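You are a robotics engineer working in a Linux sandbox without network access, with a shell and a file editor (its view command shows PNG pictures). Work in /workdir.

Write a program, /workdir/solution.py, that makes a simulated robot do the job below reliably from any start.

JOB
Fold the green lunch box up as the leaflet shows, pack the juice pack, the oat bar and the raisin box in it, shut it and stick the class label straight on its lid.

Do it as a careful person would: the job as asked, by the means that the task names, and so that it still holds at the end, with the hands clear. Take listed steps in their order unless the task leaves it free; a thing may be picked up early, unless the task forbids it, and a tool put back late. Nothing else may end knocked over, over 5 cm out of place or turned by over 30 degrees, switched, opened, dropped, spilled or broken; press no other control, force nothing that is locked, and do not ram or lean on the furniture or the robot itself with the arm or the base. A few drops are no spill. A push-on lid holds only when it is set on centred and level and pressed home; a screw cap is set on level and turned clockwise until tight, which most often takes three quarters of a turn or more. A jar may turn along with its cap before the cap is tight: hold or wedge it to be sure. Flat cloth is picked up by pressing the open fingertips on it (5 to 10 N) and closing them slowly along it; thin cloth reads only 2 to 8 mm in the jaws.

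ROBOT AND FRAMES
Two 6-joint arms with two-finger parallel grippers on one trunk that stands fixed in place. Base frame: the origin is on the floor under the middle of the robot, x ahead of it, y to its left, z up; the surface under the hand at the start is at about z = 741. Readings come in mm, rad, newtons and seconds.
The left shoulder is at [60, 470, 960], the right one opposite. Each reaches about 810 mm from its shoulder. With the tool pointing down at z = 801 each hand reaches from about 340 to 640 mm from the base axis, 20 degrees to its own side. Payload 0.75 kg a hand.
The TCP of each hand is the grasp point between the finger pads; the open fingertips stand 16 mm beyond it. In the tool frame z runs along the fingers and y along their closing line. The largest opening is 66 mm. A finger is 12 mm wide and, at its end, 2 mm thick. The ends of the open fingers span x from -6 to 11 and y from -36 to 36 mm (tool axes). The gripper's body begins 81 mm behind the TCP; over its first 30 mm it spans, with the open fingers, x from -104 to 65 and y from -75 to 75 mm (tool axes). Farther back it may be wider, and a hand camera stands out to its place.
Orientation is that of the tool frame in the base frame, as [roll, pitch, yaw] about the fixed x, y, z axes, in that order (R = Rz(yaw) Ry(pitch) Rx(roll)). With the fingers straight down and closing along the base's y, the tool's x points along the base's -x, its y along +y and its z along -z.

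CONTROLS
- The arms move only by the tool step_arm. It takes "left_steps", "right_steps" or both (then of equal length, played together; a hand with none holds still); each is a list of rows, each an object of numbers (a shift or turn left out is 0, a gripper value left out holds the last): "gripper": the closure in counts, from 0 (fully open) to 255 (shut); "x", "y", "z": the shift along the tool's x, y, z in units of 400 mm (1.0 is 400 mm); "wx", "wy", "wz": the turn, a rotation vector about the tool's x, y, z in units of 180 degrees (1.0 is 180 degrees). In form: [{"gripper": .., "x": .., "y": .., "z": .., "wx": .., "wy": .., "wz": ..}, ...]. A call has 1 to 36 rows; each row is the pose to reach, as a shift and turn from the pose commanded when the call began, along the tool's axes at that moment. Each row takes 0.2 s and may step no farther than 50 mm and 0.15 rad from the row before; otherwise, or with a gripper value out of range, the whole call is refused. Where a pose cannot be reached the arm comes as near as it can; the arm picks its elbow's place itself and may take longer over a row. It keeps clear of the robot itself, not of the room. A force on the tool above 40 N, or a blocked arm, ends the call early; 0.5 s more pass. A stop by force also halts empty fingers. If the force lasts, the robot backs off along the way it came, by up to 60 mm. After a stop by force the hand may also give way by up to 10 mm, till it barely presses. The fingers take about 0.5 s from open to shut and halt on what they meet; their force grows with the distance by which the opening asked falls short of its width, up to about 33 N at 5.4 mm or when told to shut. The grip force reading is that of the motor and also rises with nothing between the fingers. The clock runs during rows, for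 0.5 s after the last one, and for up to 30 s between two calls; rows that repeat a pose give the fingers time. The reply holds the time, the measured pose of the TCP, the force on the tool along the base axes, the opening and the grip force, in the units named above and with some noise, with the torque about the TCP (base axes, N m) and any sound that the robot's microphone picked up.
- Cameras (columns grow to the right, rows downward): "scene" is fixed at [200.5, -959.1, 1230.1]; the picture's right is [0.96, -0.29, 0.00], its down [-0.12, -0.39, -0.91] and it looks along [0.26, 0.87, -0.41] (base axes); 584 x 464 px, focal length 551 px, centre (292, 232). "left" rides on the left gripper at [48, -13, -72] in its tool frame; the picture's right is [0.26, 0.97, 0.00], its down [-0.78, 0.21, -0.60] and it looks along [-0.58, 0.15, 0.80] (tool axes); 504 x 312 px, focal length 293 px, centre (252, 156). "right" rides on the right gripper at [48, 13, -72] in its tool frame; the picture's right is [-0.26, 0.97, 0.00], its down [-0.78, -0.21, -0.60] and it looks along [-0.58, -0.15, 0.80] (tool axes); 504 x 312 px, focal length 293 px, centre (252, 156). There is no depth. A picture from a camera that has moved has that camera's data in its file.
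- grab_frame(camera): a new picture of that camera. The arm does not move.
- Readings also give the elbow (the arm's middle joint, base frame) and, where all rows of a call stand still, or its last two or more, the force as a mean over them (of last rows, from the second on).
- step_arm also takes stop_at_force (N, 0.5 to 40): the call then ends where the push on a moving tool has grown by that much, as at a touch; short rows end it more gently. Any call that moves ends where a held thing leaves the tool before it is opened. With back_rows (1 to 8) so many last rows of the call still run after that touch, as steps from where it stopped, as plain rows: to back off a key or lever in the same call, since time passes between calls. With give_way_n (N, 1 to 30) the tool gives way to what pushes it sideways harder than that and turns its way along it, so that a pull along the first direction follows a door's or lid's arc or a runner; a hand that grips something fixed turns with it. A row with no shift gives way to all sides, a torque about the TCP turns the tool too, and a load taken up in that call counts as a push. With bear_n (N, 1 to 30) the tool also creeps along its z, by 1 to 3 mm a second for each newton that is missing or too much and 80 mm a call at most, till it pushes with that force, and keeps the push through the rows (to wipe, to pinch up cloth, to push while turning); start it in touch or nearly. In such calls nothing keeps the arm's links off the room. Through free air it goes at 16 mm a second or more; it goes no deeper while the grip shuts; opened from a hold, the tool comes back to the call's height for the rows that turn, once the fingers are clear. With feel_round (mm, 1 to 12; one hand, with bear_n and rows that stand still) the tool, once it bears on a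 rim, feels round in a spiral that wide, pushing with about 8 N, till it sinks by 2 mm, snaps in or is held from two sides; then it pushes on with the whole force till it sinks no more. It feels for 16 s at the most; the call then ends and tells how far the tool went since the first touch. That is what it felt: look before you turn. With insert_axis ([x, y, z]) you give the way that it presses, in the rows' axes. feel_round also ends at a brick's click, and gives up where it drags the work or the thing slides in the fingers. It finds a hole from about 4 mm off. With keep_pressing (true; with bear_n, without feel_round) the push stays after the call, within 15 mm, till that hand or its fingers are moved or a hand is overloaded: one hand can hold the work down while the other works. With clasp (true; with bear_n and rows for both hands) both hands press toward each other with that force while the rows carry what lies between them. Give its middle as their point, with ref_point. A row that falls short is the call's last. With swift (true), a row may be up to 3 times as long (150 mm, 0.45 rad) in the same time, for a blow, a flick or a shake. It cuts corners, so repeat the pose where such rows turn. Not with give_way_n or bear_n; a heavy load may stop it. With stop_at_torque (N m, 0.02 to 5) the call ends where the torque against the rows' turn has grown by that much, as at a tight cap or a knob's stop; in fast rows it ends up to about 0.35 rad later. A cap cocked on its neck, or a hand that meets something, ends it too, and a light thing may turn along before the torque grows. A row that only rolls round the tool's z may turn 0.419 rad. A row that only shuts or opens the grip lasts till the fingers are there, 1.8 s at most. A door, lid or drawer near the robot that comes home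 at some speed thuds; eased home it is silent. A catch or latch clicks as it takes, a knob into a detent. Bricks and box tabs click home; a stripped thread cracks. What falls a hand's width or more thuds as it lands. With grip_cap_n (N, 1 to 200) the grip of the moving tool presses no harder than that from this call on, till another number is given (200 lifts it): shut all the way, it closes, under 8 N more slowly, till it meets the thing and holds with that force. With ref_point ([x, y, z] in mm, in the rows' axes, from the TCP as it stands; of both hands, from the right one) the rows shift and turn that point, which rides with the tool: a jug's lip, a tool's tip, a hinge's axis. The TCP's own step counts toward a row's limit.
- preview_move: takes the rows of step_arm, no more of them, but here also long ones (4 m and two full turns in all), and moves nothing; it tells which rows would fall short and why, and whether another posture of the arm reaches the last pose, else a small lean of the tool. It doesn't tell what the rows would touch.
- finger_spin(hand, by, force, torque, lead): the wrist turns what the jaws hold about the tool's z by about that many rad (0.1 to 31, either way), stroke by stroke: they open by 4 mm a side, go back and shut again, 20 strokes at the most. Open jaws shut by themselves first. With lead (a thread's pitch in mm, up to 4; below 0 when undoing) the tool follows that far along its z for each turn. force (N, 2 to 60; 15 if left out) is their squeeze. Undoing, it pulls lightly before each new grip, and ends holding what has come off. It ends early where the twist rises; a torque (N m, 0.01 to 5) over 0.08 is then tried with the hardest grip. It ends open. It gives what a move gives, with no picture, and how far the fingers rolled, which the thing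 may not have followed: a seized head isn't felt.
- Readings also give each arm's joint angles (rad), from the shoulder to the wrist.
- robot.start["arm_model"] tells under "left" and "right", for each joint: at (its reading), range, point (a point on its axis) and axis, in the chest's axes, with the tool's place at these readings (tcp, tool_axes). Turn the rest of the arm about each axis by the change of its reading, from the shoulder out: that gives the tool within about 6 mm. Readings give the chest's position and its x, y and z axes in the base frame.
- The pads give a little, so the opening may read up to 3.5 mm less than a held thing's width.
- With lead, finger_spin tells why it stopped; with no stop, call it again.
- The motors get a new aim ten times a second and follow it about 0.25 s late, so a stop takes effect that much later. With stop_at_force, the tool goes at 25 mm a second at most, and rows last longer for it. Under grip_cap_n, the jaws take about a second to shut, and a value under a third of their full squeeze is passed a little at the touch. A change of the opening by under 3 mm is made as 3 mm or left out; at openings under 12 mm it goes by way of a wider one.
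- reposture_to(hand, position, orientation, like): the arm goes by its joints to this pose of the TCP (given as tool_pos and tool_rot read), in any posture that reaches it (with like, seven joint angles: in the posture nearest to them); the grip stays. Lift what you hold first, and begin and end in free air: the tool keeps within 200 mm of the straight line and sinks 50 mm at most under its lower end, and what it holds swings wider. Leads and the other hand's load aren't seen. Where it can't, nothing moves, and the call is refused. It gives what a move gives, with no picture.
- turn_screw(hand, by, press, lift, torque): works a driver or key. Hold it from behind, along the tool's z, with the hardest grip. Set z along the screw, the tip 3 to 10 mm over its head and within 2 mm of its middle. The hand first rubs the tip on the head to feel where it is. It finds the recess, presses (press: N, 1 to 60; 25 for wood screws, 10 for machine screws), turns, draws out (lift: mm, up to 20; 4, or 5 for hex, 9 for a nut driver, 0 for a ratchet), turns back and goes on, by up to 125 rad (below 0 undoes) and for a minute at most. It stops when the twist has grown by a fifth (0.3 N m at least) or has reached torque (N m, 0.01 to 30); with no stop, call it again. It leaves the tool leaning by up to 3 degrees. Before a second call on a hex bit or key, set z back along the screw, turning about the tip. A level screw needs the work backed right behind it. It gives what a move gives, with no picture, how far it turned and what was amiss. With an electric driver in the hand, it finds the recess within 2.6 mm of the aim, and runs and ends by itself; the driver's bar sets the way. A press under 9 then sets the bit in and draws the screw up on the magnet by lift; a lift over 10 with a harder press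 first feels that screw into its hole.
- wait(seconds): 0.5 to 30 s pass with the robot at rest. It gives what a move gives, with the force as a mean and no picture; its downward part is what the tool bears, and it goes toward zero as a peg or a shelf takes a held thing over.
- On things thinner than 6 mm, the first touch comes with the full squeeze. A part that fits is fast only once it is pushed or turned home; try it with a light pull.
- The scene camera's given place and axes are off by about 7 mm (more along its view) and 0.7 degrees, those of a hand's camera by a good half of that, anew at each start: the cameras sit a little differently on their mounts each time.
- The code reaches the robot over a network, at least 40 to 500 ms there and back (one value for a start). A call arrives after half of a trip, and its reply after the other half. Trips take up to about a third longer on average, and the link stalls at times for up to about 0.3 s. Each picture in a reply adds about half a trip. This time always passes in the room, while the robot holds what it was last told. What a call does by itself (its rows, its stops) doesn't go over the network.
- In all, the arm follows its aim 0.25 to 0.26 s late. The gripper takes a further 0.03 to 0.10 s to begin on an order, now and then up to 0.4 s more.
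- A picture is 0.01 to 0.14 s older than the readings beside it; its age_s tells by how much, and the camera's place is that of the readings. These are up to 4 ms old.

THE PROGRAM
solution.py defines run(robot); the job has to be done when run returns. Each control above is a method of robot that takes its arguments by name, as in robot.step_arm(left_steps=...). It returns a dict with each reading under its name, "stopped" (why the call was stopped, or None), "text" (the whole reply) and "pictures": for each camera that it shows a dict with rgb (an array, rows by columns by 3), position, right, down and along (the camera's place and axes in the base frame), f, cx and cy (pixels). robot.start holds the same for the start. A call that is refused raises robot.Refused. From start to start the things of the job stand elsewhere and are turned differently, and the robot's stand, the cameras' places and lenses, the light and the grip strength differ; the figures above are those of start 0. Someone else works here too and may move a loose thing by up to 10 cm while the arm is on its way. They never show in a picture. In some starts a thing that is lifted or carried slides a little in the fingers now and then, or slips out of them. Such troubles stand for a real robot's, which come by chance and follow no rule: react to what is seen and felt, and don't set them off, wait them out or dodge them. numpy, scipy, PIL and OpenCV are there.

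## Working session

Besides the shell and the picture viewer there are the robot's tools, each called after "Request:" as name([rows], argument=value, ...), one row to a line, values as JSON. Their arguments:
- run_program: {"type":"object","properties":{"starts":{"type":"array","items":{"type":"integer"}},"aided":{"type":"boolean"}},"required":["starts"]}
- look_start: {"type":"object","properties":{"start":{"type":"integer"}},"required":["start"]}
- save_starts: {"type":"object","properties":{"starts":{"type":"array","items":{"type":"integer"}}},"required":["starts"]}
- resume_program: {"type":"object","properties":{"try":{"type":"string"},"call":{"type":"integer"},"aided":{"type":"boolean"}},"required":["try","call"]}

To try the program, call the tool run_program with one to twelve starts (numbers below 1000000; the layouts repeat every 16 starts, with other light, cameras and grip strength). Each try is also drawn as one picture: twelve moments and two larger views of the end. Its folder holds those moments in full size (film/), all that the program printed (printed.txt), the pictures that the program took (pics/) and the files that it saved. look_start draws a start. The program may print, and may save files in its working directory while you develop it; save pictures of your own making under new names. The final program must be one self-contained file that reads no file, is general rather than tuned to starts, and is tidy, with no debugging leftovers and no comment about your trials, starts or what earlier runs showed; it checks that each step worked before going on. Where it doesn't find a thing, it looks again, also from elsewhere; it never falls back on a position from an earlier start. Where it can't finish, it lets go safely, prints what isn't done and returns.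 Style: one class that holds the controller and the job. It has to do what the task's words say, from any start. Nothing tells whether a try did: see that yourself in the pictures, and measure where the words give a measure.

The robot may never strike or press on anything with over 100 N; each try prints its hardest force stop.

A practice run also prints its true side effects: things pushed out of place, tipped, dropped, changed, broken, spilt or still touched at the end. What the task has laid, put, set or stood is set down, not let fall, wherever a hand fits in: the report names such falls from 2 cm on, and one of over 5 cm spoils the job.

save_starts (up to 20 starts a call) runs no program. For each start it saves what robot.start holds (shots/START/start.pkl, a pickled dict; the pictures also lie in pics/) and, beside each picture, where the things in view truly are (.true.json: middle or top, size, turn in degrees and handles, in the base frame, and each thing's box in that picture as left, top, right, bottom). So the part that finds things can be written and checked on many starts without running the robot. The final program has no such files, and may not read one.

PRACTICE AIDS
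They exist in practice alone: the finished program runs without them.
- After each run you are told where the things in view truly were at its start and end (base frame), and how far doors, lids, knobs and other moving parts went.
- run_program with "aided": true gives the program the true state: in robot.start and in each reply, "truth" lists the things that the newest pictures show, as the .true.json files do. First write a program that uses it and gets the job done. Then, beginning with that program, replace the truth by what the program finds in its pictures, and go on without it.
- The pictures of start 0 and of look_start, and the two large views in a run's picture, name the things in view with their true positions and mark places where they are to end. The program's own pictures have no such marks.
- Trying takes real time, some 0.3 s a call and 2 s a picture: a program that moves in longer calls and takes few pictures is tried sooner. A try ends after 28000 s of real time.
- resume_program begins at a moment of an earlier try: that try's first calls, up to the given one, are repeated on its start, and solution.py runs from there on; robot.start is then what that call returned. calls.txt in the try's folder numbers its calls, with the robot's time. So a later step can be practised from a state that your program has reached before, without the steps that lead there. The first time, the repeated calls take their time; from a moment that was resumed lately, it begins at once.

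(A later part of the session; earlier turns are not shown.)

```bash
cd /workdir; python3 - <<'E'
import re
s=open('dev/lib1.py').read()
a=s.index('def lag');b=s.index('def G(w)')
s=s[:a]+'''def lag(q,s):
    e=ry(q[1]+OFF)[:,2]*L1; F=ry(q[1]+q[2]); w=e+F[:,2]*L2; G=F@rz(q[3]);R=G@ry(q[4])@rz(q[5])
    m=np.cross(R@A(-10,0,85),[0,0,-.00736]); t2=m[1]+(w-e)[0]*.01128; t1=t2+e[0]*.0207
    return (s*A(2.5,3.6+1.5*abs(t1),5.5,2.5,4,2.5)-A(0,2.89*t1,2.03*t2,15*m@F[:,2],10*m@G[:,1],40*m@R[:,2]))/1000
'''+s[b:]
s=s.replace("    def state(s","""    def settle(s,h,p,R,side,tol=1.2):
        for k in range(5):
            if np.abs(s.tip-p).max()<tol: break
            s.aim[h]=s.true(h); s.tips(h,[(p,R)],side=side)
    def reframe(s,*cams):
        t=s.state(*cams)['green lunch box']; s.frame([*t['centre'][:2],734.5],t['yaw'])
    def state(s""")
open('dev/lib1.py','w').write(s)
E
cat dev/lib0.py dev/lib1.py > solution.py; cat >> solution.py <<'E'
Z=A(0,0,1)
def pinch(b,h,c,out,L,flip,top,press=9,sq=3,psi=0,wv=.13):
    out=A(*out);ax=np.cross(out,Z);sd=-flip; c=A(*c); gap=min(6,(66-L)/2); a=c-out*gap+3*Z; w0=min(66,L+gap+6)
    T=lambda t:rv(ax*np.radians(t))@tool(-Z,out*flip)@Ry(psi)
    t0=-np.degrees(2.6/(L+gap))
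    b.tips(h,[(a+70*Z,T(t0),w0)],side=sd)
    b.tips(h,[(a+6*Z,T(t0))],side=sd,v=8); b.settle(h,a+6*Z,T(t0),sd)
    b.tips(h,[(a-press*Z,T(t0))],side=sd,v=3); b.state(h)
    w=L+gap-(b.tip-a)@out
    b.tips(h,[(a-press*Z,T(t0),w-sq)]*3+[(a-press*Z+out*3*f,T(t0+f*top),w-sq-5*f) for f in np.linspace(0,1,4)[1:]],side=sd,wv=wv); b.state(h,'scene')
    b.tips(h,[(a+5*Z,T(top),66)],side=sd,hold=2)
    b.tips(h,[(a+5*Z-T(top)[:,2]*60,T(top),66),(a+Z*150,T(0))],side=sd); b.state(h,'scene')
def run(robot):
    b=C(robot); b.frame([376.8,-28.1,734.5],-81.1)
    b.sync('right',[300,-350,1000]); b.sync('left',[330,300,1000])
    try:
        pinch(b,'right',(50,-54,0),[0,-1,0],58.7,1,42)
        b.tips('right',[([300,-60,250],Rz(81)@DOWN)]); b.reframe()
        pinch(b,'left',(-95,-78,0),[-1,0,0],51,1,52); b.reframe()
        pinch(b,'left',(-163,0,0),[-1,0,0],58.1,1,52,press=12,sq=4); b.reframe()
    finally: b.save()
E
sed -i 's/(-95,-78,0),\[-1,0,0\],51,1,52/(-95,78,0),[-1,0,0],51,1,30/' solution.py
```

```text
(no output)
```

Request:
run_program(starts=[11], aided=true)

```text
start 11: the program crashed; ended at 32 s after 24 calls; force stops 0; side effects: lunch box back is still touched; picture: runs/014_start11/film.png
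truly, at the start (base frame, mm): green lunch box middle [377.0, -28.0, 735.0], turned -81.0 degrees; juice pack middle [428.0, -304.0, 749.0], turned -70.0 degrees; green lunch box inside top [381.0, -27.0, 737.0], turned -81.0 degrees; oat bar middle [562.0, -238.0, 742.0], turned -161.0 degrees; raisin box middle [548.0, -399.0, 743.0], turned 58.0 degrees; class label middle [521.0, 297.0, 809.0], turned -50.0 degrees; green lunch box left outer wall middle [357.0, 98.0, 735.0], turned to -0.0 degrees (shut 90.0, open 0.0); green lunch box left wall top middle [352.0, 130.0, 735.0], turned to 0.0 degrees (shut 90.0, open 0.0); green lunch box left inner wall middle [347.0, 161.0, 735.0], turned to 0.0 degrees (shut 90.0, open 0.0); green lunch box left front ear middle [278.0, 77.0, 735.0], turned to -0.0 degrees (shut 90.0, open 0.0); green lunch box right inner wall middle [406.0, -217.0, 735.0], turned to 0.0 degrees (shut 90.0, open 0.0); green lunch box left back ear middle [439.0, 102.0, 735.0], turned to 0.0 degrees (shut 90.0, open 0.0); green lunch box right wall top middle [401.0, -186.0, 735.0], turned to 0.0 degrees (shut 90.0, open 0.0); green lunch box front wall middle [295.0, -41.0, 735.0], turned to 0.0 degrees (shut 90.0, open 0.0); green lunch box right outer wall middle [396.0, -154.0, 735.0], turned to -0.0 degrees (shut 90.0, open 0.0); green lunch box right front ear middle [314.0, -158.0, 735.0], turned to -0.0 degrees (shut 90.0, open 0.0)
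truly, at the end (base frame, mm): green lunch box middle [383.0, -24.0, 735.0], turned -82.0 degrees; juice pack middle [428.0, -304.0, 749.0], turned -70.0 degrees; green lunch box inside top [387.0, -23.0, 737.0], turned -82.0 degrees; oat bar middle [562.0, -238.0, 742.0], turned -161.0 degrees; raisin box middle [548.0, -399.0, 743.0], turned 58.0 degrees; class label middle [521.0, 297.0, 809.0], turned -50.0 degrees; green lunch box left back ear middle [446.0, 105.0, 735.0], turned to 0.0 degrees (shut 90.0, open 0.0); green lunch box left outer wall middle [364.0, 102.0, 735.0], turned to 0.1 degrees (shut 90.0, open 0.0); green lunch box left lid wing middle [530.0, 107.0, 735.0], turned to 0.0 degrees (shut 90.0, open 0.0); green lunch box left wall top middle [359.0, 134.0, 735.0], turned to 0.0 degrees (shut 90.0, open 0.0); green lunch box left inner wall middle [355.0, 166.0, 735.0], turned to 0.0 degrees (shut 90.0, open 0.0); green lunch box back wall middle [465.0, -12.0, 735.0], turned to -0.0 degrees (shut 90.0, open 0.0); green lunch box lid middle [546.0, 0.0, 735.0], turned to 0.0 degrees (shut 90.0, open 0.0); green lunch box left front ear middle [285.0, 81.0, 739.0], turned to 0.0 degrees (shut 90.0, open 0.0); green lunch box tuck flap middle [623.0, 12.0, 735.0], turned to 0.0 degrees (shut 90.0, open 0.0); green lunch box front wall middle [301.0, -36.0, 739.0], turned to 7.5 degrees (shut 90.0, open 0.0)
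truly, parts that move: green lunch box left outer wall turns from 90 (shut) to 0 (open) degrees: -0 at the start, -0 to 0.1 on the way, 0.1 at the end; green lunch box left wall top turns from 90 (shut) to 0 (open) degrees: 0 at the start, 0 to 0 on the way, 0 at the end; green lunch box left inner wall turns from 90 (shut) to 0 (open) degrees: 0 at the start, 0 to 0 on the way, 0 at the end; green lunch box left front ear turns from 90 (shut) to 0 (open) degrees: -0 at the start, -0 to -0 on the way, 0 at the end; green lunch box right inner wall turns from 90 (shut) to 0 (open) degrees: 0 at the start, 0 to 0 on the way, 0 at the end; green lunch box left back ear turns from 90 (shut) to 0 (open) degrees: 0 at the start, 0 to 0 on the way, 0 at the end; green lunch box right wall top turns from 90 (shut) to 0 (open) degrees: 0 at the start, 0 to 0 on the way, -0 at the end; green lunch box front wall turns from 90 (shut) to 0 (open) degrees: 0 at the start, 0 to 7.5 on the way, 7.5 at the end
Traceback (most recent call last):
  File "solution.py", line 156, in run
    pinch(b,'left',(-95,78,0),[-1,0,0],51,1,30); b.reframe()
    ~~~~~^^^^^^^^^^^^^^^^^^^^^^^^^^^^^^^^^^^^^^
  File "solution.py", line 147, in pinch
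    b.tips(h,[(a-press*Z,T(t0),w-sq)]*3+[(a-press*Z+out*3*f,T(t0+f*top),w-sq-5*f) for f in np.linspace(0,1,4)[1:]],side=sd,wv=wv); b.state(h,'scene')
    ~~~~~~^^^^^^^^^^^^^^^^^^^^^^^^^^^^^^^^^^^^^^^^^^^^^^^^^^^^^^^^^^^^^^^^^^^^^^^^^^^^^^^^^^^^^^^^^^^^^^^^^^^^^^^^^^^^^^^^^^^^^^^
  File "solution.py", line 109, in tips
    if q2 is None or abs(q2-q).max()>1.2: raise RuntimeError(f'unreachable {pi} {q} {q2}')
                                          ^^^^^^^^^^^^^^^^^^^^^^^^^^^^^^^^^^^^^^^^^^^^^^^^
RuntimeError: unreachable [445.5  95.8 752.8] [-0.8  1.1  0.7  0.2  1.5 -1. ] None
```

```bash
cd /workdir; dev/show.sh . 18 4 0.7
```

```text
sync [ 0.8  2.  -4.8] [ 0.5 -0.3  2.1 -0.   1.3  0.5]
sync [ 0.5 -0.1 -6.6] [-0.6 -0.1  1.9 -0.   1.4 -0.6]
r 6.5 aim [ 50.  -50.4  73. ] err [ 0.6 -1.3  0.3] F [ 7. -5.  2.] w 66.0 0.1
r 8.7 aim [ 50.  -50.4   9. ] err [-0.3 -0.7  0.2] F [-0. -0.  4.] w 66.0 0.0
r 10.4 aim [ 50.  -50.4  -6. ] err [-1.8  1.5 10.2] F [10. -7. 22.] w 66.0 0.1
   BOX [-1.7  2.5  0.5] -81.0 0 
r 13.1 aim [ 50.  -53.4  -6. ] err [-4.3  3.7 10.8] F [ 6. -6. 14.] w 54.4 0.1
   BOX [-3.2  5.8  0.5] -81.0 0 fw=7.5 low=0.1 row=0.1
r 14.7 aim [ 50.  -50.4   8. ] err [-2.8  2.4  8.1] F [ 4. -4. -1.] w 65.6 0.2
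r 17.1 aim [ 50.  -50.4 153. ] err [-2.4  0.8  0.5] F [-7.  7. -1.] w 65.6 0.1
   BOX [-3.1  6.8  0.5] -81.0 0 fw=7.5 low=0.1 row=0.1
r 21.4 aim [300. -60. 250.] err [ 1.4 -0.5 -1.8] F [-1.  3. -3.] w 65.6 0.1
   BOX [-3.1  6.8  0.5] -81.0 0 low=0.1 row=0.1
l 24.0 aim [-89.  78.  73.] err [ 0.8 -1.3  0.9] F [-8. -7.  1.] w 63.2 0.1
l 26.2 aim [-89.  78.   9.] err [ 0.9 -1.9  2.1] F [1. 1. 3.] w 63.2 0.0
l 27.1 aim [-89.  78.   9.] err [-1.5 -0.1  0.2] F [-8. -7.  2.] w 63.2 0.0
l 27.9 aim [-89.  78.   9.] err [-1.3  0.1 -0. ] F [-9. -8.  2.] w 63.2 0.1
l 28.7 aim [-89.  78.   9.] err [-1.3  0.1 -0. ] F [-8. -7.  3.] w 63.2 0.1
l 29.6 aim [-89.  78.   9.] err [-1.3  0.1 -0. ] F [-9. -6.  2.] w 63.2 0.1
l 30.4 aim [-89.  78.   9.] err [-1.3  0.1 -0. ] F [-8. -7.  2.] w 63.2 0.2
l 32.1 aim [-89.  78.  -6.] err [0.2 0.9 8.3] F [-14. -11.  15.] w 64.0 2.9
   BOX [0.  0.  0.5] -82.0 0 fw=7.5 low=0.1
```

View /tmp/m.png

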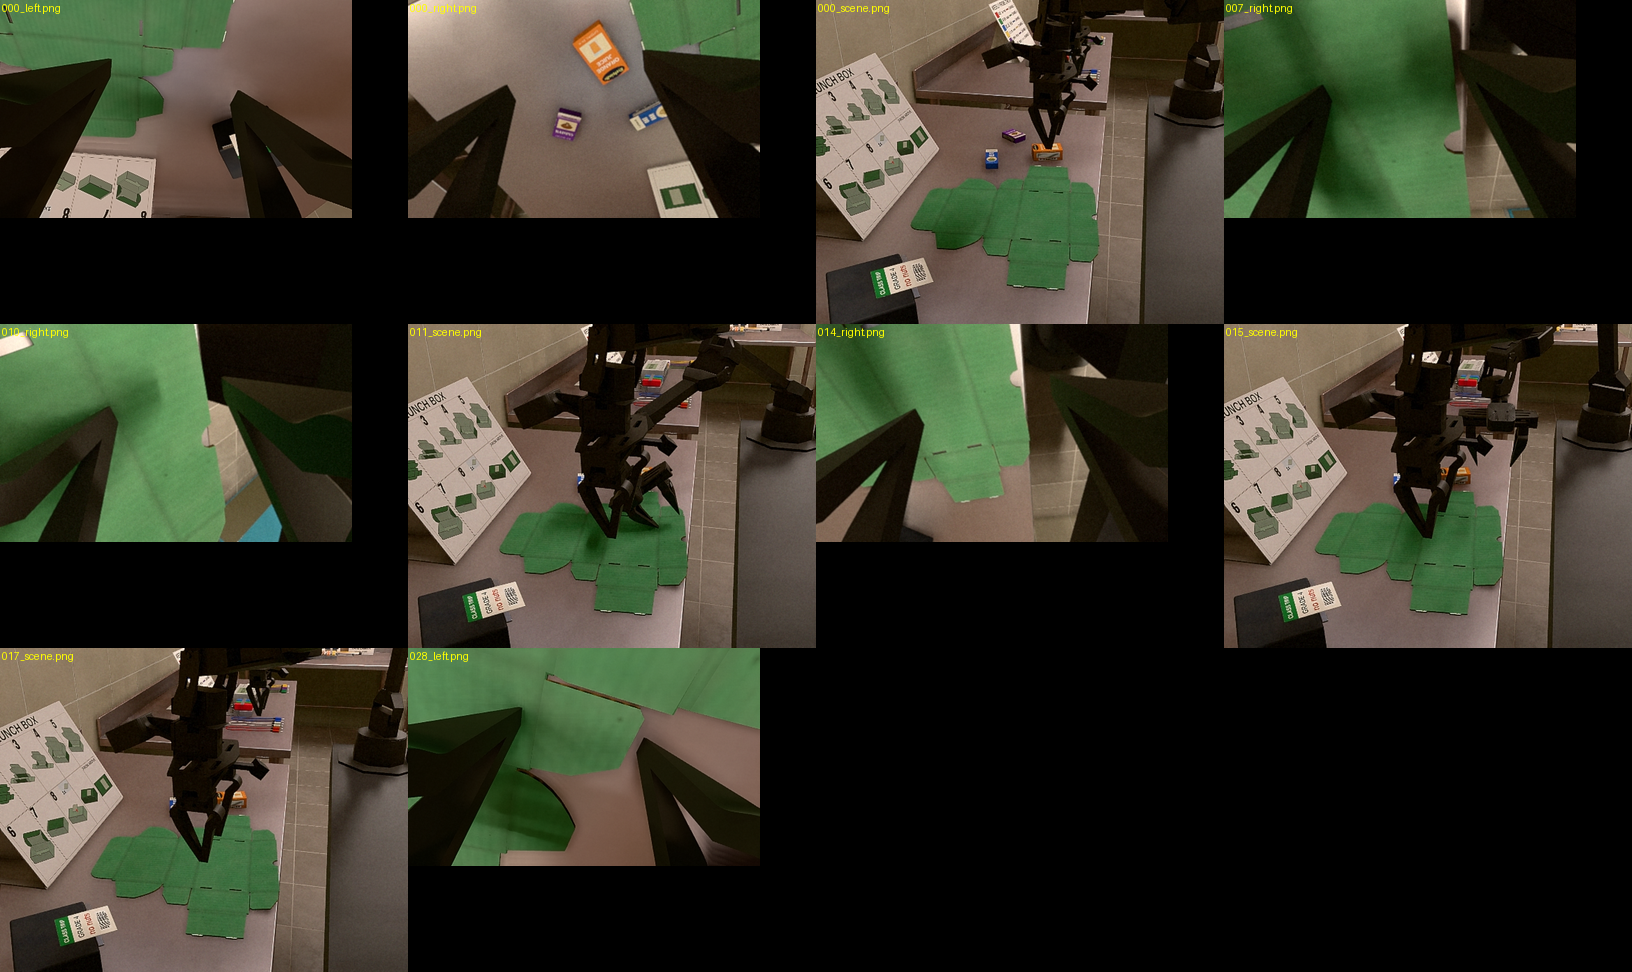

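```bash
cd /workdir; for r in 010 011 012; do echo == $r; cat runs/${r}_start11/out.txt 2>/dev/null | cut -c1-150 | tail -42; done
```

```text
== 010
sync [ 0.8  2.  -4.8] [ 0.5 -0.3  2.1 -0.   1.3  0.5]
sync [ -0.2  -0.9 -10.4] [-0.8  0.1  1.7 -0.   1.4 -0.8]
r 5.8 aim [347.6  16.2 991.4] err [-1.5 -1.7 -3.4] F [-4. -7. -1.] w 66.0 0.0
l 7.5 aim [420. 150. 870.] err [-0.2  1.5  0.1] F [-6.  6. -1.] w 66.0 0.1
l 11.5 aim [420. 150. 870.] err [ 1.9 -0.8 -0.5] F [-2.  2.  2.] w 66.0 0.0
l 15.1 aim [420. 150. 870.] err [ 2.2 -0.7 -1.4] F [-6.  6. -0.] w 66.0 0.0
l 18.7 aim [420. 150. 870.] err [ 2.7 -1.8 -1.5] F [-3.  2.  0.] w 66.0 0.1
l 22.8 aim [420. 150. 870.] err [ 3.2 -1.4 -1.5] F [ 0. -1.  2.] w 66.0 0.1
l 26.6 aim [420. 150. 870.] err [ 2.2 -1.5 -2.1] F [ 3. -2.  2.] w 66.0 0.1
l 28.1 aim [420. 150. 870.] err [ 2.2 -1.5 -2.1] F [ 0. -1.  1.] w 0.0 26.0
l 32.1 aim [420. 150. 870.] err [ 2.1 -1.1 -2.1] F [-3.  3. -0.] w 0.0 25.2
l 34.2 aim [420. 150. 870.] err [ 2.  -1.2 -2.1] F [-3.  1. -0.] w 65.6 0.2
l 35.8 aim [420. 150. 870.] err [ 2.  -1.2 -2.1] F [-3.  2.  0.] w 54.8 0.0
l 37.6 aim [420. 150. 870.] err [ 2.  -1.2 -2.1] F [-3.  1.  1.] w 44.8 0.1
l 39.5 aim [420. 150. 870.] err [ 2.  -1.2 -2.1] F [-3.  2.  0.] w 34.8 0.0
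l 41.3 aim [420. 150. 870.] err [ 2.  -1.2 -2.1] F [-4.  2.  0.] w 24.8 0.0
l 42.9 aim [420. 150. 870.] err [ 2.  -1.2 -2.1] F [-2.  2.  0.] w 14.8 0.0
l 44.5 aim [420. 150. 870.] err [ 2.  -1.2 -2.1] F [-4.  2.  0.] w 0.0 26.2
== 011
sync [ 0.6  1.7 -4.6] [ 0.5 -0.3  2.1 -0.   1.3  0.5]
sync [ 1.  -0.4 -9.9] [-0.8  0.1  1.7 -0.   1.4 -0.8]
r 6.4 aim [ 40. -20. 110.] err [ 1.6 -1.7 -1.8] F [ 4. -7.  2.] w 66.0 0.0
l 8.2 aim [-156.5    0.    52.5] err [-0.1  0.7  1.1] F [-3. -1.  3.] w 66.0 0.0
l 10.5 aim [-156.5    0.     7.5] err [-0.9 -1.6 -2.9] F [-0.  1.  3.] w 66.0 0.1
l 12.1 aim [-156.5    0.    -2.5] err [ 1.8 -0.2  4.8] F [-5. -3. 13.] w 65.6 0.0
   BOX [2.1 0.9 0.5] -81.0 0 lwt=0.2
l 14.0 aim [-156.5    0.    -2.5] err [2.3 0.3 4.8] F [-10.  -5.  11.] w 63.2 8.9
   BOX [2.1 0.9 0.5] -81.0 0 lwt=0.4
l 15.9 aim [-156.5    0.    -2.5] err [1.8 0.8 5.5] F [-10.  -5.  13.] w 62.4 5.7
   BOX [3.2 1.7 0.5] -81.0 0 liw=12.3 lwt=11.7
l 18.1 aim [-156.5    0.    -2.5] err [2.  0.8 3. ] F [-3. -1.  6.] w 49.6 0.0
   BOX [2.1 0.9 0.5] -81.0 0 liw=2.6
l 20.2 aim [-156.5    0.    -2.5] err [ 0.6 -1.1 -1.9] F [-12.  -5.   4.] w 19.2 0.1
   BOX [1.1 1.  0.5] -81.0 0 liw=2.6 lwt=-0.3
l 21.9 aim [-156.5    0.    -0.5] err [1.1 2.1 4.3] F [10.  5. -0.] w 65.2 0.1
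   BOX [7.3 2.1 0.5] -82.0 0 liw=2.6 lwt=0.1
l 23.7 aim [-146.5    0.    62.5] err [-0.3  1.2 -2.3] F [ 9.  5. -2.] w 65.6 0.0
   BOX [7.3 2.1 0.5] -82.0 0 liw=2.6 lwt=0.1
   BOX [7.3 2.1 0.5] -82.0 0 liw=2.6 lwt=0.1
== 012
sync [ 0.6  1.7 -4.6] [ 0.5 -0.3  2.1 -0.   1.3  0.5]
sync [ 0.3  0.1 -6.6] [-0.6 -0.1  1.9 -0.   1.4 -0.6]
l 6.0 aim [-107.    47.5   72.5] err [ 0.2 -2.3 -1.9] F [-11.  -7.   1.] w 66.0 0.2
l 8.2 aim [-107.    47.5   10.5] err [-1.  -2.8 -1.8] F [1. 2. 2.] w 66.0 0.1
l 9.5 aim [-107.    47.5    5.5] err [-1.7 -3.8 -3. ] F [-4. -4.  3.] w 66.0 0.0
l 11.1 aim [-105.3   51.3   -3.5] err [2.5 1.1 5.6] F [-11.  -8.  10.] w 65.6 0.1
   BOX [2.2 1.9 0.5] -82.0 0 
l 12.5 aim [-105.3   51.3   -3.5] err [2.1 3.6 6.1] F [ 8.  7. -2.] w 59.6 0.0
   BOX [2.2 1.9 0.5] -82.0 0 
l 14.3 aim [-105.3   51.9   -3.5] err [1.8 3.9 6.8] F [9. 7. 1.] w 59.2 0.0
   BOX [2.2 1.9 0.5] -82.0 0 
l 17.6 aim [-105.3   53.3   -3.5] err [3.1 1.7 7.7] F [-1. -2. 12.] w 55.2 0.0
   BOX [2.2 1.9 0.5] -82.0 0 
l 19.2 aim [-105.3   51.3    7.5] err [ 1.1 -1.4 -2.1] F [ 9.  4. -6.] w 66.0 0.1
   BOX [1.1 1.  0.5] -81.0 0 
l 20.6 aim [-105.3    4.    44.4] err [ 0.8 -2.8 -1.4] F [ 8.  2. -6.] w 66.0 0.1
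   BOX [1.1 1.  0.5] -81.0 0 
l 24.6 aim [-260.  -60.  200.] err [-0.7  0.2 -0.5] F [ 7.  4. -2.] w 66.0 0.2
   BOX [1.1 1.  0.5] -81.0 0 
r 28.6 aim [ 50.  -50.   72.5] err [ 0.7 -0.6 -2.2] F [ 5. -6.  1.] w 66.0 0.0
r 30.9 aim [ 50.  -50.   10.5] err [ 0.1 -0.7 -1.5] F [-1.  2.  3.] w 66.0 0.0
r 32.1 aim [ 50.  -50.    5.5] err [ 0.3 -0.8 -1.1] F [-2.  1.  3.] w 66.0 0.0
r 33.7 aim [ 49.7 -49.2  -3.5] err [-1.8  1.8  7.7] F [ 9. -8. 17.] w 65.6 0.0
   BOX [-1.7  2.3  0.5] -82.0 0 
r 35.1 aim [ 49.7 -49.2  -3.5] err [-2.7  1.9  7.8] F [ 9. -9. 18.] w 62.4 6.6
   BOX [-2.5  3.4  0.5] -82.0 0 fw=0.2
r 37.0 aim [ 49.7 -49.8  -3.5] err [-3.4  1.   8.1] F [ 9. -8. 15.] w 60.8 6.7
   BOX [-3.3  4.6  0.5] -82.0 0 fw=13.1
r 39.2 aim [ 49.7 -51.2  -3.5] err [-4.   2.5  9. ] F [ 5. -9. 13.] w 55.2 0.0
   BOX [-3.   6.6  0.5] -82.0 0 fw=2.5
r 40.8 aim [ 49.7 -49.2   7.5] err [-1.5  2.1  4.4] F [ 3. -4. -1.] w 66.0 0.0
   BOX [-3.8  7.7  0.5] -82.0 0 fw=2.5 low=0.1 row=0.1
r 42.2 aim [49.7 -9.  52.1] err [ 1.7  0.2 -2.7] F [  9. -13.   2.] w 66.0 0.0
   BOX [-3.8  7.7  0.5] -82.0 0 fw=2.5 low=0.1 row=0.1
```

```bash
cd /workdir; cat dev/lib0.py dev/lib1.py > solution.py; cat >> solution.py <<'E'
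Z=A(0,0,1)
def pinch(b,h,c,out,L,flip,top,press=9,sq=3,psi=0,wv=.13,n=6,th0=0,lift=0):
    out=A(*out);ax=np.cross(out,Z);sd=-flip; c=A(*c); gap=min(6,(66-L)/2); a=c-out*gap+3*Z; w0=min(66,L+gap+6)
    T=lambda t:rv(ax*np.radians(t))@tool(-Z,out*flip)@Ry(psi)
    t0=-np.degrees(2.6/(L+gap))+lift
    b.tips(h,[(a+70*Z,T(t0),w0)],side=sd)
    b.tips(h,[(a+16*Z,T(t0))],side=sd,v=8); b.settle(h,a+16*Z,T(t0),sd,2)
    b.tips(h,[(a-press*Z,T(t0))],side=sd,v=3); b.state(h)
    w=L*np.cos(np.radians(th0))+gap-(b.tip-a)@out
    for f in np.linspace(0,1,n+1):
        L_=b.tips(h,[(a-press*Z+out*3*f,T(t0+f*top),w-sq-5*f)],side=sd,wv=wv); print('tilt',t0+f*top,[(t['name'][16:],t['now']) for t in L_.get('truth') or [] if t.get('now')]); b.state(h)
    b.tips(h,[(a+5*Z,T(top),66)],side=sd,hold=2)
    b.tips(h,[(a+5*Z-T(top)[:,2]*60,T(top),66),(a+Z*100,T(0))],side=sd); b.reframe(h)
def run(robot):
    b=C(robot); b.frame([376.8,-28.1,734.5],-81.1)
    b.sync('right',[300,-350,1000]); b.sync('left',[330,500,1000])
    try:
        pinch(b,'right',(70,-54,0),[0,-1,0],58.7,1,42,n=8)
        pinch(b,'right',(70,-54,0),[0,-1,0],58.7,1,48,n=4,th0=b.truth['front wall']['now'])
        pinch(b,'right',(70,-54,0),[0,-1,0],58.7,1,48,n=4,th0=b.truth['front wall']['now'],lift=3)
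    finally: b.save()
E
```

```text
(no output)
```

Request:
run_program(starts=[11], aided=true)

```text
start 11: the program crashed; ended at 39 s after 42 calls; force stops 0; side effects: lunch box is still touched; picture: runs/015_start11/film.png
truly, at the start (base frame, mm): green lunch box middle [377.0, -28.0, 735.0], turned -81.0 degrees; juice pack middle [428.0, -304.0, 749.0], turned -70.0 degrees; green lunch box inside top [381.0, -27.0, 737.0], turned -81.0 degrees; oat bar middle [562.0, -238.0, 742.0], turned -161.0 degrees; raisin box middle [548.0, -399.0, 743.0], turned 58.0 degrees; class label middle [521.0, 297.0, 809.0], turned -50.0 degrees; green lunch box left outer wall middle [357.0, 98.0, 735.0], turned to -0.0 degrees (shut 90.0, open 0.0); green lunch box left wall top middle [352.0, 130.0, 735.0], turned to 0.0 degrees (shut 90.0, open 0.0); green lunch box left inner wall middle [347.0, 161.0, 735.0], turned to 0.0 degrees (shut 90.0, open 0.0); green lunch box left front ear middle [278.0, 77.0, 735.0], turned to -0.0 degrees (shut 90.0, open 0.0); green lunch box right inner wall middle [406.0, -217.0, 735.0], turned to 0.0 degrees (shut 90.0, open 0.0); green lunch box left back ear middle [439.0, 102.0, 735.0], turned to 0.0 degrees (shut 90.0, open 0.0); green lunch box right wall top middle [401.0, -186.0, 735.0], turned to 0.0 degrees (shut 90.0, open 0.0); green lunch box front wall middle [295.0, -41.0, 735.0], turned to 0.0 degrees (shut 90.0, open 0.0); green lunch box right outer wall middle [396.0, -154.0, 735.0], turned to -0.0 degrees (shut 90.0, open 0.0); green lunch box right front ear middle [314.0, -158.0, 735.0], turned to -0.0 degrees (shut 90.0, open 0.0)
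truly, at the end (base frame, mm): green lunch box middle [388.0, -22.0, 747.0], turned -82.0 degrees; juice pack middle [428.0, -304.0, 749.0], turned -70.0 degrees; green lunch box inside top [392.0, -21.0, 748.0], turned -82.0 degrees; oat bar middle [562.0, -238.0, 742.0], turned -161.0 degrees; class label middle [521.0, 297.0, 809.0], turned -50.0 degrees; green lunch box right front ear middle [326.0, -150.0, 760.0], turned to 0.0 degrees (shut 90.0, open 0.0); green lunch box front wall middle [309.0, -33.0, 762.0], turned to 26.7 degrees (shut 90.0, open 0.0); green lunch box right outer wall middle [405.0, -148.0, 746.0], turned to 0.8 degrees (shut 90.0, open 0.0); green lunch box right wall top middle [409.0, -180.0, 746.0], turned to -0.0 degrees (shut 90.0, open 0.0); green lunch box right inner wall middle [414.0, -212.0, 746.0], turned to -0.0 degrees (shut 90.0, open 0.0); green lunch box right back ear middle [485.0, -128.0, 743.0], turned to 0.0 degrees (shut 90.0, open 0.0); green lunch box back wall middle [470.0, -10.0, 745.0], turned to -1.2 degrees (shut 90.0, open 0.0); green lunch box left front ear middle [294.0, 85.0, 763.0], turned to -0.0 degrees (shut 90.0, open 0.0); green lunch box left outer wall middle [371.0, 105.0, 749.0], turned to -0.2 degrees (shut 90.0, open 0.0); green lunch box right lid wing middle [566.0, -107.0, 740.0], turned to 0.1 degrees (shut 90.0, open 0.0); green lunch box left wall top middle [366.0, 137.0, 749.0], turned to -0.1 degrees (shut 90.0, open 0.0)
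truly, parts that move: green lunch box left outer wall turns from 90 (shut) to 0 (open) degrees: -0 at the start, -0.2 to 0.1 on the way, -0.2 at the end; green lunch box left wall top turns from 90 (shut) to 0 (open) degrees: 0 at the start, -0.1 to 0 on the way, -0.1 at the end; green lunch box left inner wall turns from 90 (shut) to 0 (open) degrees: 0 at the start, 0 to 0 on the way, 0 at the end; green lunch box left front ear turns from 90 (shut) to 0 (open) degrees: -0 at the start, -0 to -0 on the way, -0 at the end; green lunch box right inner wall turns from 90 (shut) to 0 (open) degrees: 0 at the start, 0 to 0 on the way, -0 at the end; green lunch box left back ear turns from 90 (shut) to 0 (open) degrees: 0 at the start, 0 to 0 on the way, 0 at the end; green lunch box right wall top turns from 90 (shut) to 0 (open) degrees: 0 at the start, 0 to 0 on the way, -0 at the end; green lunch box front wall turns from 90 (shut) to 0 (open) degrees: 0 at the start, 0 to 60.4 on the way, 26.7 at the end
Traceback (most recent call last):
  File "solution.py", line 156, in run
    pinch(b,'right',(70,-54,0),[0,-1,0],58.7,1,48,n=4,th0=b.truth['front wall']['now'])
    ~~~~~^^^^^^^^^^^^^^^^^^^^^^^^^^^^^^^^^^^^^^^^^^^^^^^^^^^^^^^^^^^^^^^^^^^^^^^^^^^^^^
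  File "solution.py", line 150, in pinch
    b.tips(h,[(a+5*Z-T(top)[:,2]*60,T(top),66),(a+Z*100,T(0))],side=sd); b.reframe(h)
    ~~~~~~^^^^^^^^^^^^^^^^^^^^^^^^^^^^^^^^^^^^^^^^^^^^^^^^^^^^^^^^^^^^^
  File "solution.py", line 109, in tips
    if q2 is None or abs(q2-q).max()>1.2: raise RuntimeError(f'unreachable {pi} {q} {q2}')
                                          ^^^^^^^^^^^^^^^^^^^^^^^^^^^^^^^^^^^^^^^^^^^^^^^^
RuntimeError: unreachable [374.6 -94.1 817.9] [ 0.7  1.2  0.6  0.5  2.  -0.9] None
```

```bash
cd /workdir; dev/show.sh right 24 6 0.6 100
```

```text
sync [ 0.8  2.  -4.8] [ 0.5 -0.3  2.1 -0.   1.3  0.5]
sync [ 0.3 -0.2 -5.1] [ 0.1 -0.2  2.1 -0.   1.4  0.1]
r 6.9 aim [ 70.  -50.4  73. ] err [ 1.7 -1.4 -0.1] F [ 5. -4.  2.] w 66.0 0.0
r 9.0 aim [ 70.  -50.4  19. ] err [-0.6 -0.1  1.9] F [-2.  1.  3.] w 66.0 0.0
r 11.5 aim [ 70.  -50.4  -6. ] err [-1.5  1.5 10. ] F [11. -9. 24.] w 66.0 0.1
   BOX [-0.9  1.4  0.5] -81.0 0 
r 13.0 aim [ 70.  -50.4  -6. ] err [-1.9 -0.5 10.1] F [ 11. -11.  23.] w 62.4 5.3
tilt -2.389238600385149 []
   BOX [-1.9  1.5  0.5] -81.0 0 
r 14.0 aim [ 70.  -50.7  -6. ] err [-3.6  1.4 10.3] F [  9. -10.  20.] w 61.6 2.8
tilt 2.860761399614851 [('front wall', 5.2), ('left outer wall', 0.1)]
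   BOX [-2.6  3.6  0.5] -82.0 0 fw=5.3 low=0.1
r 15.6 aim [ 70.  -51.1  -6. ] err [-3.6  1.7 10.5] F [ 7. -9. 18.] w 61.6 8.6
tilt 8.110761399614852 [('front wall', 10.9), ('left outer wall', 0.1)]
   BOX [-2.6  3.6  0.5] -82.0 0 fw=10.9 low=0.1
r 16.6 aim [ 70.  -51.5  -6. ] err [-3.7  1.8 10.6] F [ 8. -9. 18.] w 61.2 7.9
tilt 13.360761399614852 [('front wall', 16.4), ('left outer wall', 0.1)]
   BOX [-2.6  3.6  0.5] -82.0 0 fw=16.4 low=0.1
r 17.6 aim [ 70.  -51.9  -6. ] err [-3.6  2.4 11. ] F [ 6. -8. 18.] w 60.8 6.7
tilt 18.61076139961485 [('front wall', 22.2), ('left outer wall', 0.1)]
   BOX [-2.6  3.6  0.5] -82.0 0 fw=22.3 low=0.1
r 19.1 aim [ 70.  -52.2  -6. ] err [-3.5  2.5 11.3] F [  6. -10.  18.] w 60.4 8.2
tilt 23.86076139961485 [('front wall', 28.1), ('left outer wall', 0.1)]
   BOX [-2.6  3.6  0.5] -82.0 0 fw=28.1 low=0.1
r 20.2 aim [ 70.  -52.6  -6. ] err [-3.8  2.2 11.6] F [ 8. -8. 18.] w 59.2 5.2
tilt 29.11076139961485 [('front wall', 33.0), ('left outer wall', 0.1)]
   BOX [-2.6  3.6  0.5] -82.0 0 fw=33.1 low=0.1
r 21.2 aim [ 70. -53.  -6.] err [-4.2  1.3 11.5] F [ 6. -9. 16.] w 57.6 3.4
tilt 34.36076139961485 [('front wall', 37.2), ('left outer wall', 0.1)]
   BOX [-2.6  3.6  0.5] -82.0 0 fw=37.2 low=0.1
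r 22.3 aim [ 70.  -53.4  -6. ] err [-4.2  2.4 11.1] F [ 6. -7. 14.] w 55.2 0.0
tilt 39.61076139961485 [('front wall', 13.7), ('left outer wall', 0.1)]
   BOX [-2.6  3.6  0.5] -82.0 0 fw=13.7 low=0.1
r 23.7 aim [ 70.  -50.4   8. ] err [-1.2  1.3  6.6] F [-2.  2. -3.] w 66.0 0.0
r 26.2 aim [ 70.  -50.4 103. ] err [-0.9  0.4  0.7] F [-8.  7. -3.] w 66.0 0.0
   BOX [-2.4  4.6  0.5] -82.0 0 fw=13.7 low=0.1
r 27.3 aim [ 70.  -50.4  73. ] err [ 0.4 -0.7  2.1] F [-2.  1.  2.] w 66.0 0.0
r 29.3 aim [ 70.  -50.4  19. ] err [-0.  -0.5  1.4] F [-2.  1.  3.] w 66.0 0.0
r 31.8 aim [ 70.  -50.4  -6. ] err [-1.3  1.  10.3] F [ 13. -10.  25.] w 66.0 0.1
   BOX [-1.7  2.3  0.5] -82.0 0 fw=13.7 low=0.1
r 32.8 aim [ 70.  -50.4  -6. ] err [-2.9  1.1 10. ] F [ 10. -11.  20.] w 58.8 0.0
tilt -2.389238600385149 [('front wall', 13.8), ('left outer wall', 0.1)]
   BOX [-3.7  2.5  0.5] -83.0 0 fw=13.8 low=0.1
r 34.2 aim [ 70.  -51.1  -6. ] err [-3.4  1.5 10.8] F [ 7. -9. 18.] w 58.8 0.1
tilt 9.610761399614852 [('front wall', 25.2), ('left outer wall', 0.1)]
   BOX [-3.5  3.5  0.5] -83.0 0 fw=25.2 low=0.1
r 35.5 aim [ 70.  -51.9  -6. ] err [-3.3  2.1 11.2] F [ 6. -7. 14.] w 57.6 6.6
tilt 21.61076139961485 [('front wall', 37.7), ('left outer wall', 0.1)]
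   BOX [-3.5  3.5  0.5] -83.0 0 fw=37.8 low=0.1
r 36.7 aim [ 70.  -52.6  -6. ] err [-3.4  3.  11.6] F [ 5. -7. 14.] w 56.4 2.7
tilt 33.61076139961485 [('front wall', 50.8), ('left outer wall', 0.1)]
   BOX [-3.5  3.5  0.5] -83.0 0 fw=51.0 low=0.1
r 38.0 aim [ 70.  -53.4  -6. ] err [-3.8  2.4 11.6] F [ 6. -8. 15.] w 53.6 0.9
tilt 45.61076139961485 [('front wall', 60.4), ('right outer wall', 0.1), ('left outer wall', 0.1)]
   BOX [-3.4  4.5  0.5] -83.0 0 fw=60.4 low=0.1 row=0.1
r 39.4 aim [ 70.  -50.4   8. ] err [-2.2  3.   9.5] F [ 6. -8. -0.] w 65.6 0.1
```

```bash
cd /workdir; python3 - <<'E'
s=open('dev/lib1.py').read()
s=s.replace("L[h+'_gripper_force'],*extra)","L[h+'_gripper_force'],*extra,s.brief(L))")
s=s.replace("    def settle(","""    def brief(s,L):
        s.note(L); T={t['name'].replace('green lunch box ',''):t for t in L.get('truth') or []}; b=T.get('green lunch box')
        return (b and '| %s %s %s '%(s.Rb.T@(A(*b['centre'])-s.cb),b['yaw'],b['tilt']) or '')+' '.join('%s=%.1f'%(''.join(w[0] for w in n.split()),t['now']) for n,t in sorted(T.items()) if abs(t.get('now',0))>.4)
    def settle(""")
open('dev/lib1.py','w').write(s)
E
cat > dev/lib2.py <<'E'
Z=A(0,0,1)
def pinch(b,h,c,out,L,flip,top,press=8,sq=3,psi=0,wv=.13,th0=0,lift=0,gap=None):
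    out=A(*out);ax=np.cross(out,Z);sd=-flip; c=A(*c); Lc=L*np.cos(np.radians(th0-lift)); gap=gap or min(6,(66-Lc)/2); a=c-out*gap+3*Z; w0=min(66,Lc+gap+6)
    T=lambda t:rv(ax*np.radians(t))@tool(-Z,out*flip)@Ry(psi)
    t0=-np.degrees(2.6/(L+gap))+lift
    b.tips(h,[(a+70*Z,T(t0),w0)],side=sd)
    b.tips(h,[(a+8*Z,T(t0))],side=sd,v=8); b.settle(h,a+8*Z,T(t0),sd,2)
    b.tips(h,[(a-press*Z,T(t0))],side=sd,v=3)
    w=Lc+gap-(b.tip-a)@out
    for f in np.linspace(0,1,5):
        b.tips(h,[(a-press*Z+out*3*f,T(t0+f*top),w-sq-(f*top)**2/190)],side=sd,wv=wv)
    b.tips(h,[(a-press*Z+out*3,T(t0+top*.7),66),(a-press*Z+out*3,T(t0))],side=sd)
    b.tips(h,[(a+100*Z,T(t0),66)],side=sd); b.reframe(h,'scene')
def fold(b,h,c,out,flip,a0,a1,s=35,psi=0,down=2,wait=0,back=20):
    out=A(*out);ax=np.cross(out,Z); c=A(*c)+1.5*Z
    P=lambda t,s:(c+rv(ax*np.radians(t))@out*s,rv(ax*np.radians(t))@tool(-out,Z*flip)@Ry(psi))
    b.tips(h,[P(a0,110)+(50,)]); b.tips(h,[P(a0,s)],v=10); b.tips(h,[P(a0,s)+(0,)],hold=3)
    p,R=P(a0,s); b.tips(h,[(P(t,s)[0]-down*Z,P(t,s)[1]) for t in np.linspace(a0,a1,8)]); b.state('scene')
    if wait: b.r.wait(seconds=wait)
    b.tips(h,[P(a1-back,s)+(50,)],hold=3); b.tips(h,[P(a1-back,120)]); b.reframe(h,'scene')
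E
cat dev/lib0.py dev/lib1.py dev/lib2.py > solution.py; cat >> solution.py <<'E'
def run(robot):
    b=C(robot); b.frame([376.8,-28.1,734.5],-81.1); h='right'
    b.sync('right',[300,-350,1000]); b.sync('left',[130,800,1100])
    try:
        T=tool(-Z,[-1,0,0])
        b.tips(h,[([40,0,30],T)]); b.tips(h,[([40,0,-1],T)],v=5)
        b.tips(h,[([140,-15,-1],T)],v=10); b.tips(h,[([290,-30,-1],T)],v=10)
        b.tips(h,[([290,-30,-1],Rz(15)@T)],wv=.05); b.tips(h,[([290,-30,-1],Rz(30)@T)],wv=.05)
        b.tips(h,[([290,-30,120],T)]); b.reframe(h,'scene')
        pinch(b,h,(50,-54,0),[0,-1,0],58.7,1,52)
        pinch(b,h,(50,-54,0),[0,-1,0],58.7,1,52,th0=b.truth['front wall']['now'])
        fold(b,h,(50,-54,0),[0,-1,0],-1,50,90)
        fold(b,h,(50,-54,0),[0,-1,0],-1,max(50,b.truth['front wall']['now']),90,wait=20)
        fold(b,h,(50,-54,0),[0,-1,0],-1,max(50,b.truth['front wall']['now']),110)
        fold(b,h,(50,-54,0),[0,-1,0],-1,max(50,b.truth['front wall']['now']),135)
    finally: b.save()
E
```

```text
(no output)
```

Request:
run_program(starts=[11], aided=true)

```text
start 11: the program ran to its end; ended at 126 s after 72 calls; force stops 0; side effects: none; picture: runs/016_start11/film.png
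truly, at the start (base frame, mm): green lunch box middle [377.0, -28.0, 735.0], turned -81.0 degrees; juice pack middle [428.0, -304.0, 749.0], turned -70.0 degrees; green lunch box inside top [381.0, -27.0, 737.0], turned -81.0 degrees; oat bar middle [562.0, -238.0, 742.0], turned -161.0 degrees; raisin box middle [548.0, -399.0, 743.0], turned 58.0 degrees; class label middle [521.0, 297.0, 809.0], turned -50.0 degrees; green lunch box left outer wall middle [357.0, 98.0, 735.0], turned to -0.0 degrees (shut 90.0, open 0.0); green lunch box left wall top middle [352.0, 130.0, 735.0], turned to 0.0 degrees (shut 90.0, open 0.0); green lunch box left inner wall middle [347.0, 161.0, 735.0], turned to 0.0 degrees (shut 90.0, open 0.0); green lunch box left front ear middle [278.0, 77.0, 735.0], turned to -0.0 degrees (shut 90.0, open 0.0); green lunch box right inner wall middle [406.0, -217.0, 735.0], turned to 0.0 degrees (shut 90.0, open 0.0); green lunch box left back ear middle [439.0, 102.0, 735.0], turned to 0.0 degrees (shut 90.0, open 0.0); green lunch box right wall top middle [401.0, -186.0, 735.0], turned to 0.0 degrees (shut 90.0, open 0.0); green lunch box front wall middle [295.0, -41.0, 735.0], turned to 0.0 degrees (shut 90.0, open 0.0); green lunch box right outer wall middle [396.0, -154.0, 735.0], turned to -0.0 degrees (shut 90.0, open 0.0); green lunch box right front ear middle [314.0, -158.0, 735.0], turned to -0.0 degrees (shut 90.0, open 0.0)
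truly, at the end (base frame, mm): green lunch box middle [370.0, -142.0, 735.0], turned -67.0 degrees; juice pack middle [449.0, -377.0, 749.0], turned -67.0 degrees; green lunch box inside top [374.0, -140.0, 737.0], turned -67.0 degrees; oat bar middle [565.0, -257.0, 742.0], turned -160.0 degrees; raisin box middle [548.0, -399.0, 743.0], turned 58.0 degrees; class label middle [521.0, 297.0, 809.0], turned -50.0 degrees; green lunch box front wall middle [294.0, -173.0, 741.0], turned to 12.6 degrees (shut 90.0, open 0.0); green lunch box right front ear middle [341.0, -282.0, 741.0], turned to 0.0 degrees (shut 90.0, open 0.0); green lunch box right outer wall middle [419.0, -259.0, 735.0], turned to 0.2 degrees (shut 90.0, open 0.0); green lunch box right wall top middle [432.0, -289.0, 735.0], turned to -0.0 degrees (shut 90.0, open 0.0); green lunch box back wall middle [447.0, -109.0, 735.0], turned to -0.0 degrees (shut 90.0, open 0.0); green lunch box right back ear middle [491.0, -219.0, 735.0], turned to 0.1 degrees (shut 90.0, open 0.0); green lunch box right inner wall middle [444.0, -318.0, 736.0], turned to 0.0 degrees (shut 90.0, open 0.0); green lunch box left front ear middle [249.0, -63.0, 741.0], turned to 0.0 degrees (shut 90.0, open 0.0); green lunch box left outer wall middle [321.0, -24.0, 735.0], turned to 0.1 degrees (shut 90.0, open 0.0); green lunch box left back ear middle [399.0, -1.0, 735.0], turned to 0.0 degrees (shut 90.0, open 0.0)
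truly, parts that move: green lunch box left outer wall turns from 90 (shut) to 0 (open) degrees: -0 at the start, -0 to 0.1 on the way, 0.1 at the end; green lunch box left wall top turns from 90 (shut) to 0 (open) degrees: 0 at the start, 0 to 0 on the way, -0 at the end; green lunch box left inner wall turns from 90 (shut) to 0 (open) degrees: 0 at the start, 0 to 0 on the way, 0 at the end; green lunch box left front ear turns from 90 (shut) to 0 (open) degrees: -0 at the start, -0 to -0 on the way, 0 at the end; green lunch box right inner wall turns from 90 (shut) to 0 (open) degrees: 0 at the start, 0 to 0.1 on the way, 0 at the end; green lunch box left back ear turns from 90 (shut) to 0 (open) degrees: 0 at the start, 0 to 0 on the way, 0 at the end; green lunch box right wall top turns from 90 (shut) to 0 (open) degrees: 0 at the start, 0 to 0.2 on the way, -0 at the end; green lunch box front wall turns from 90 (shut) to 0 (open) degrees: 0 at the start, 0 to 37.7 on the way, 12.6 at the end
```

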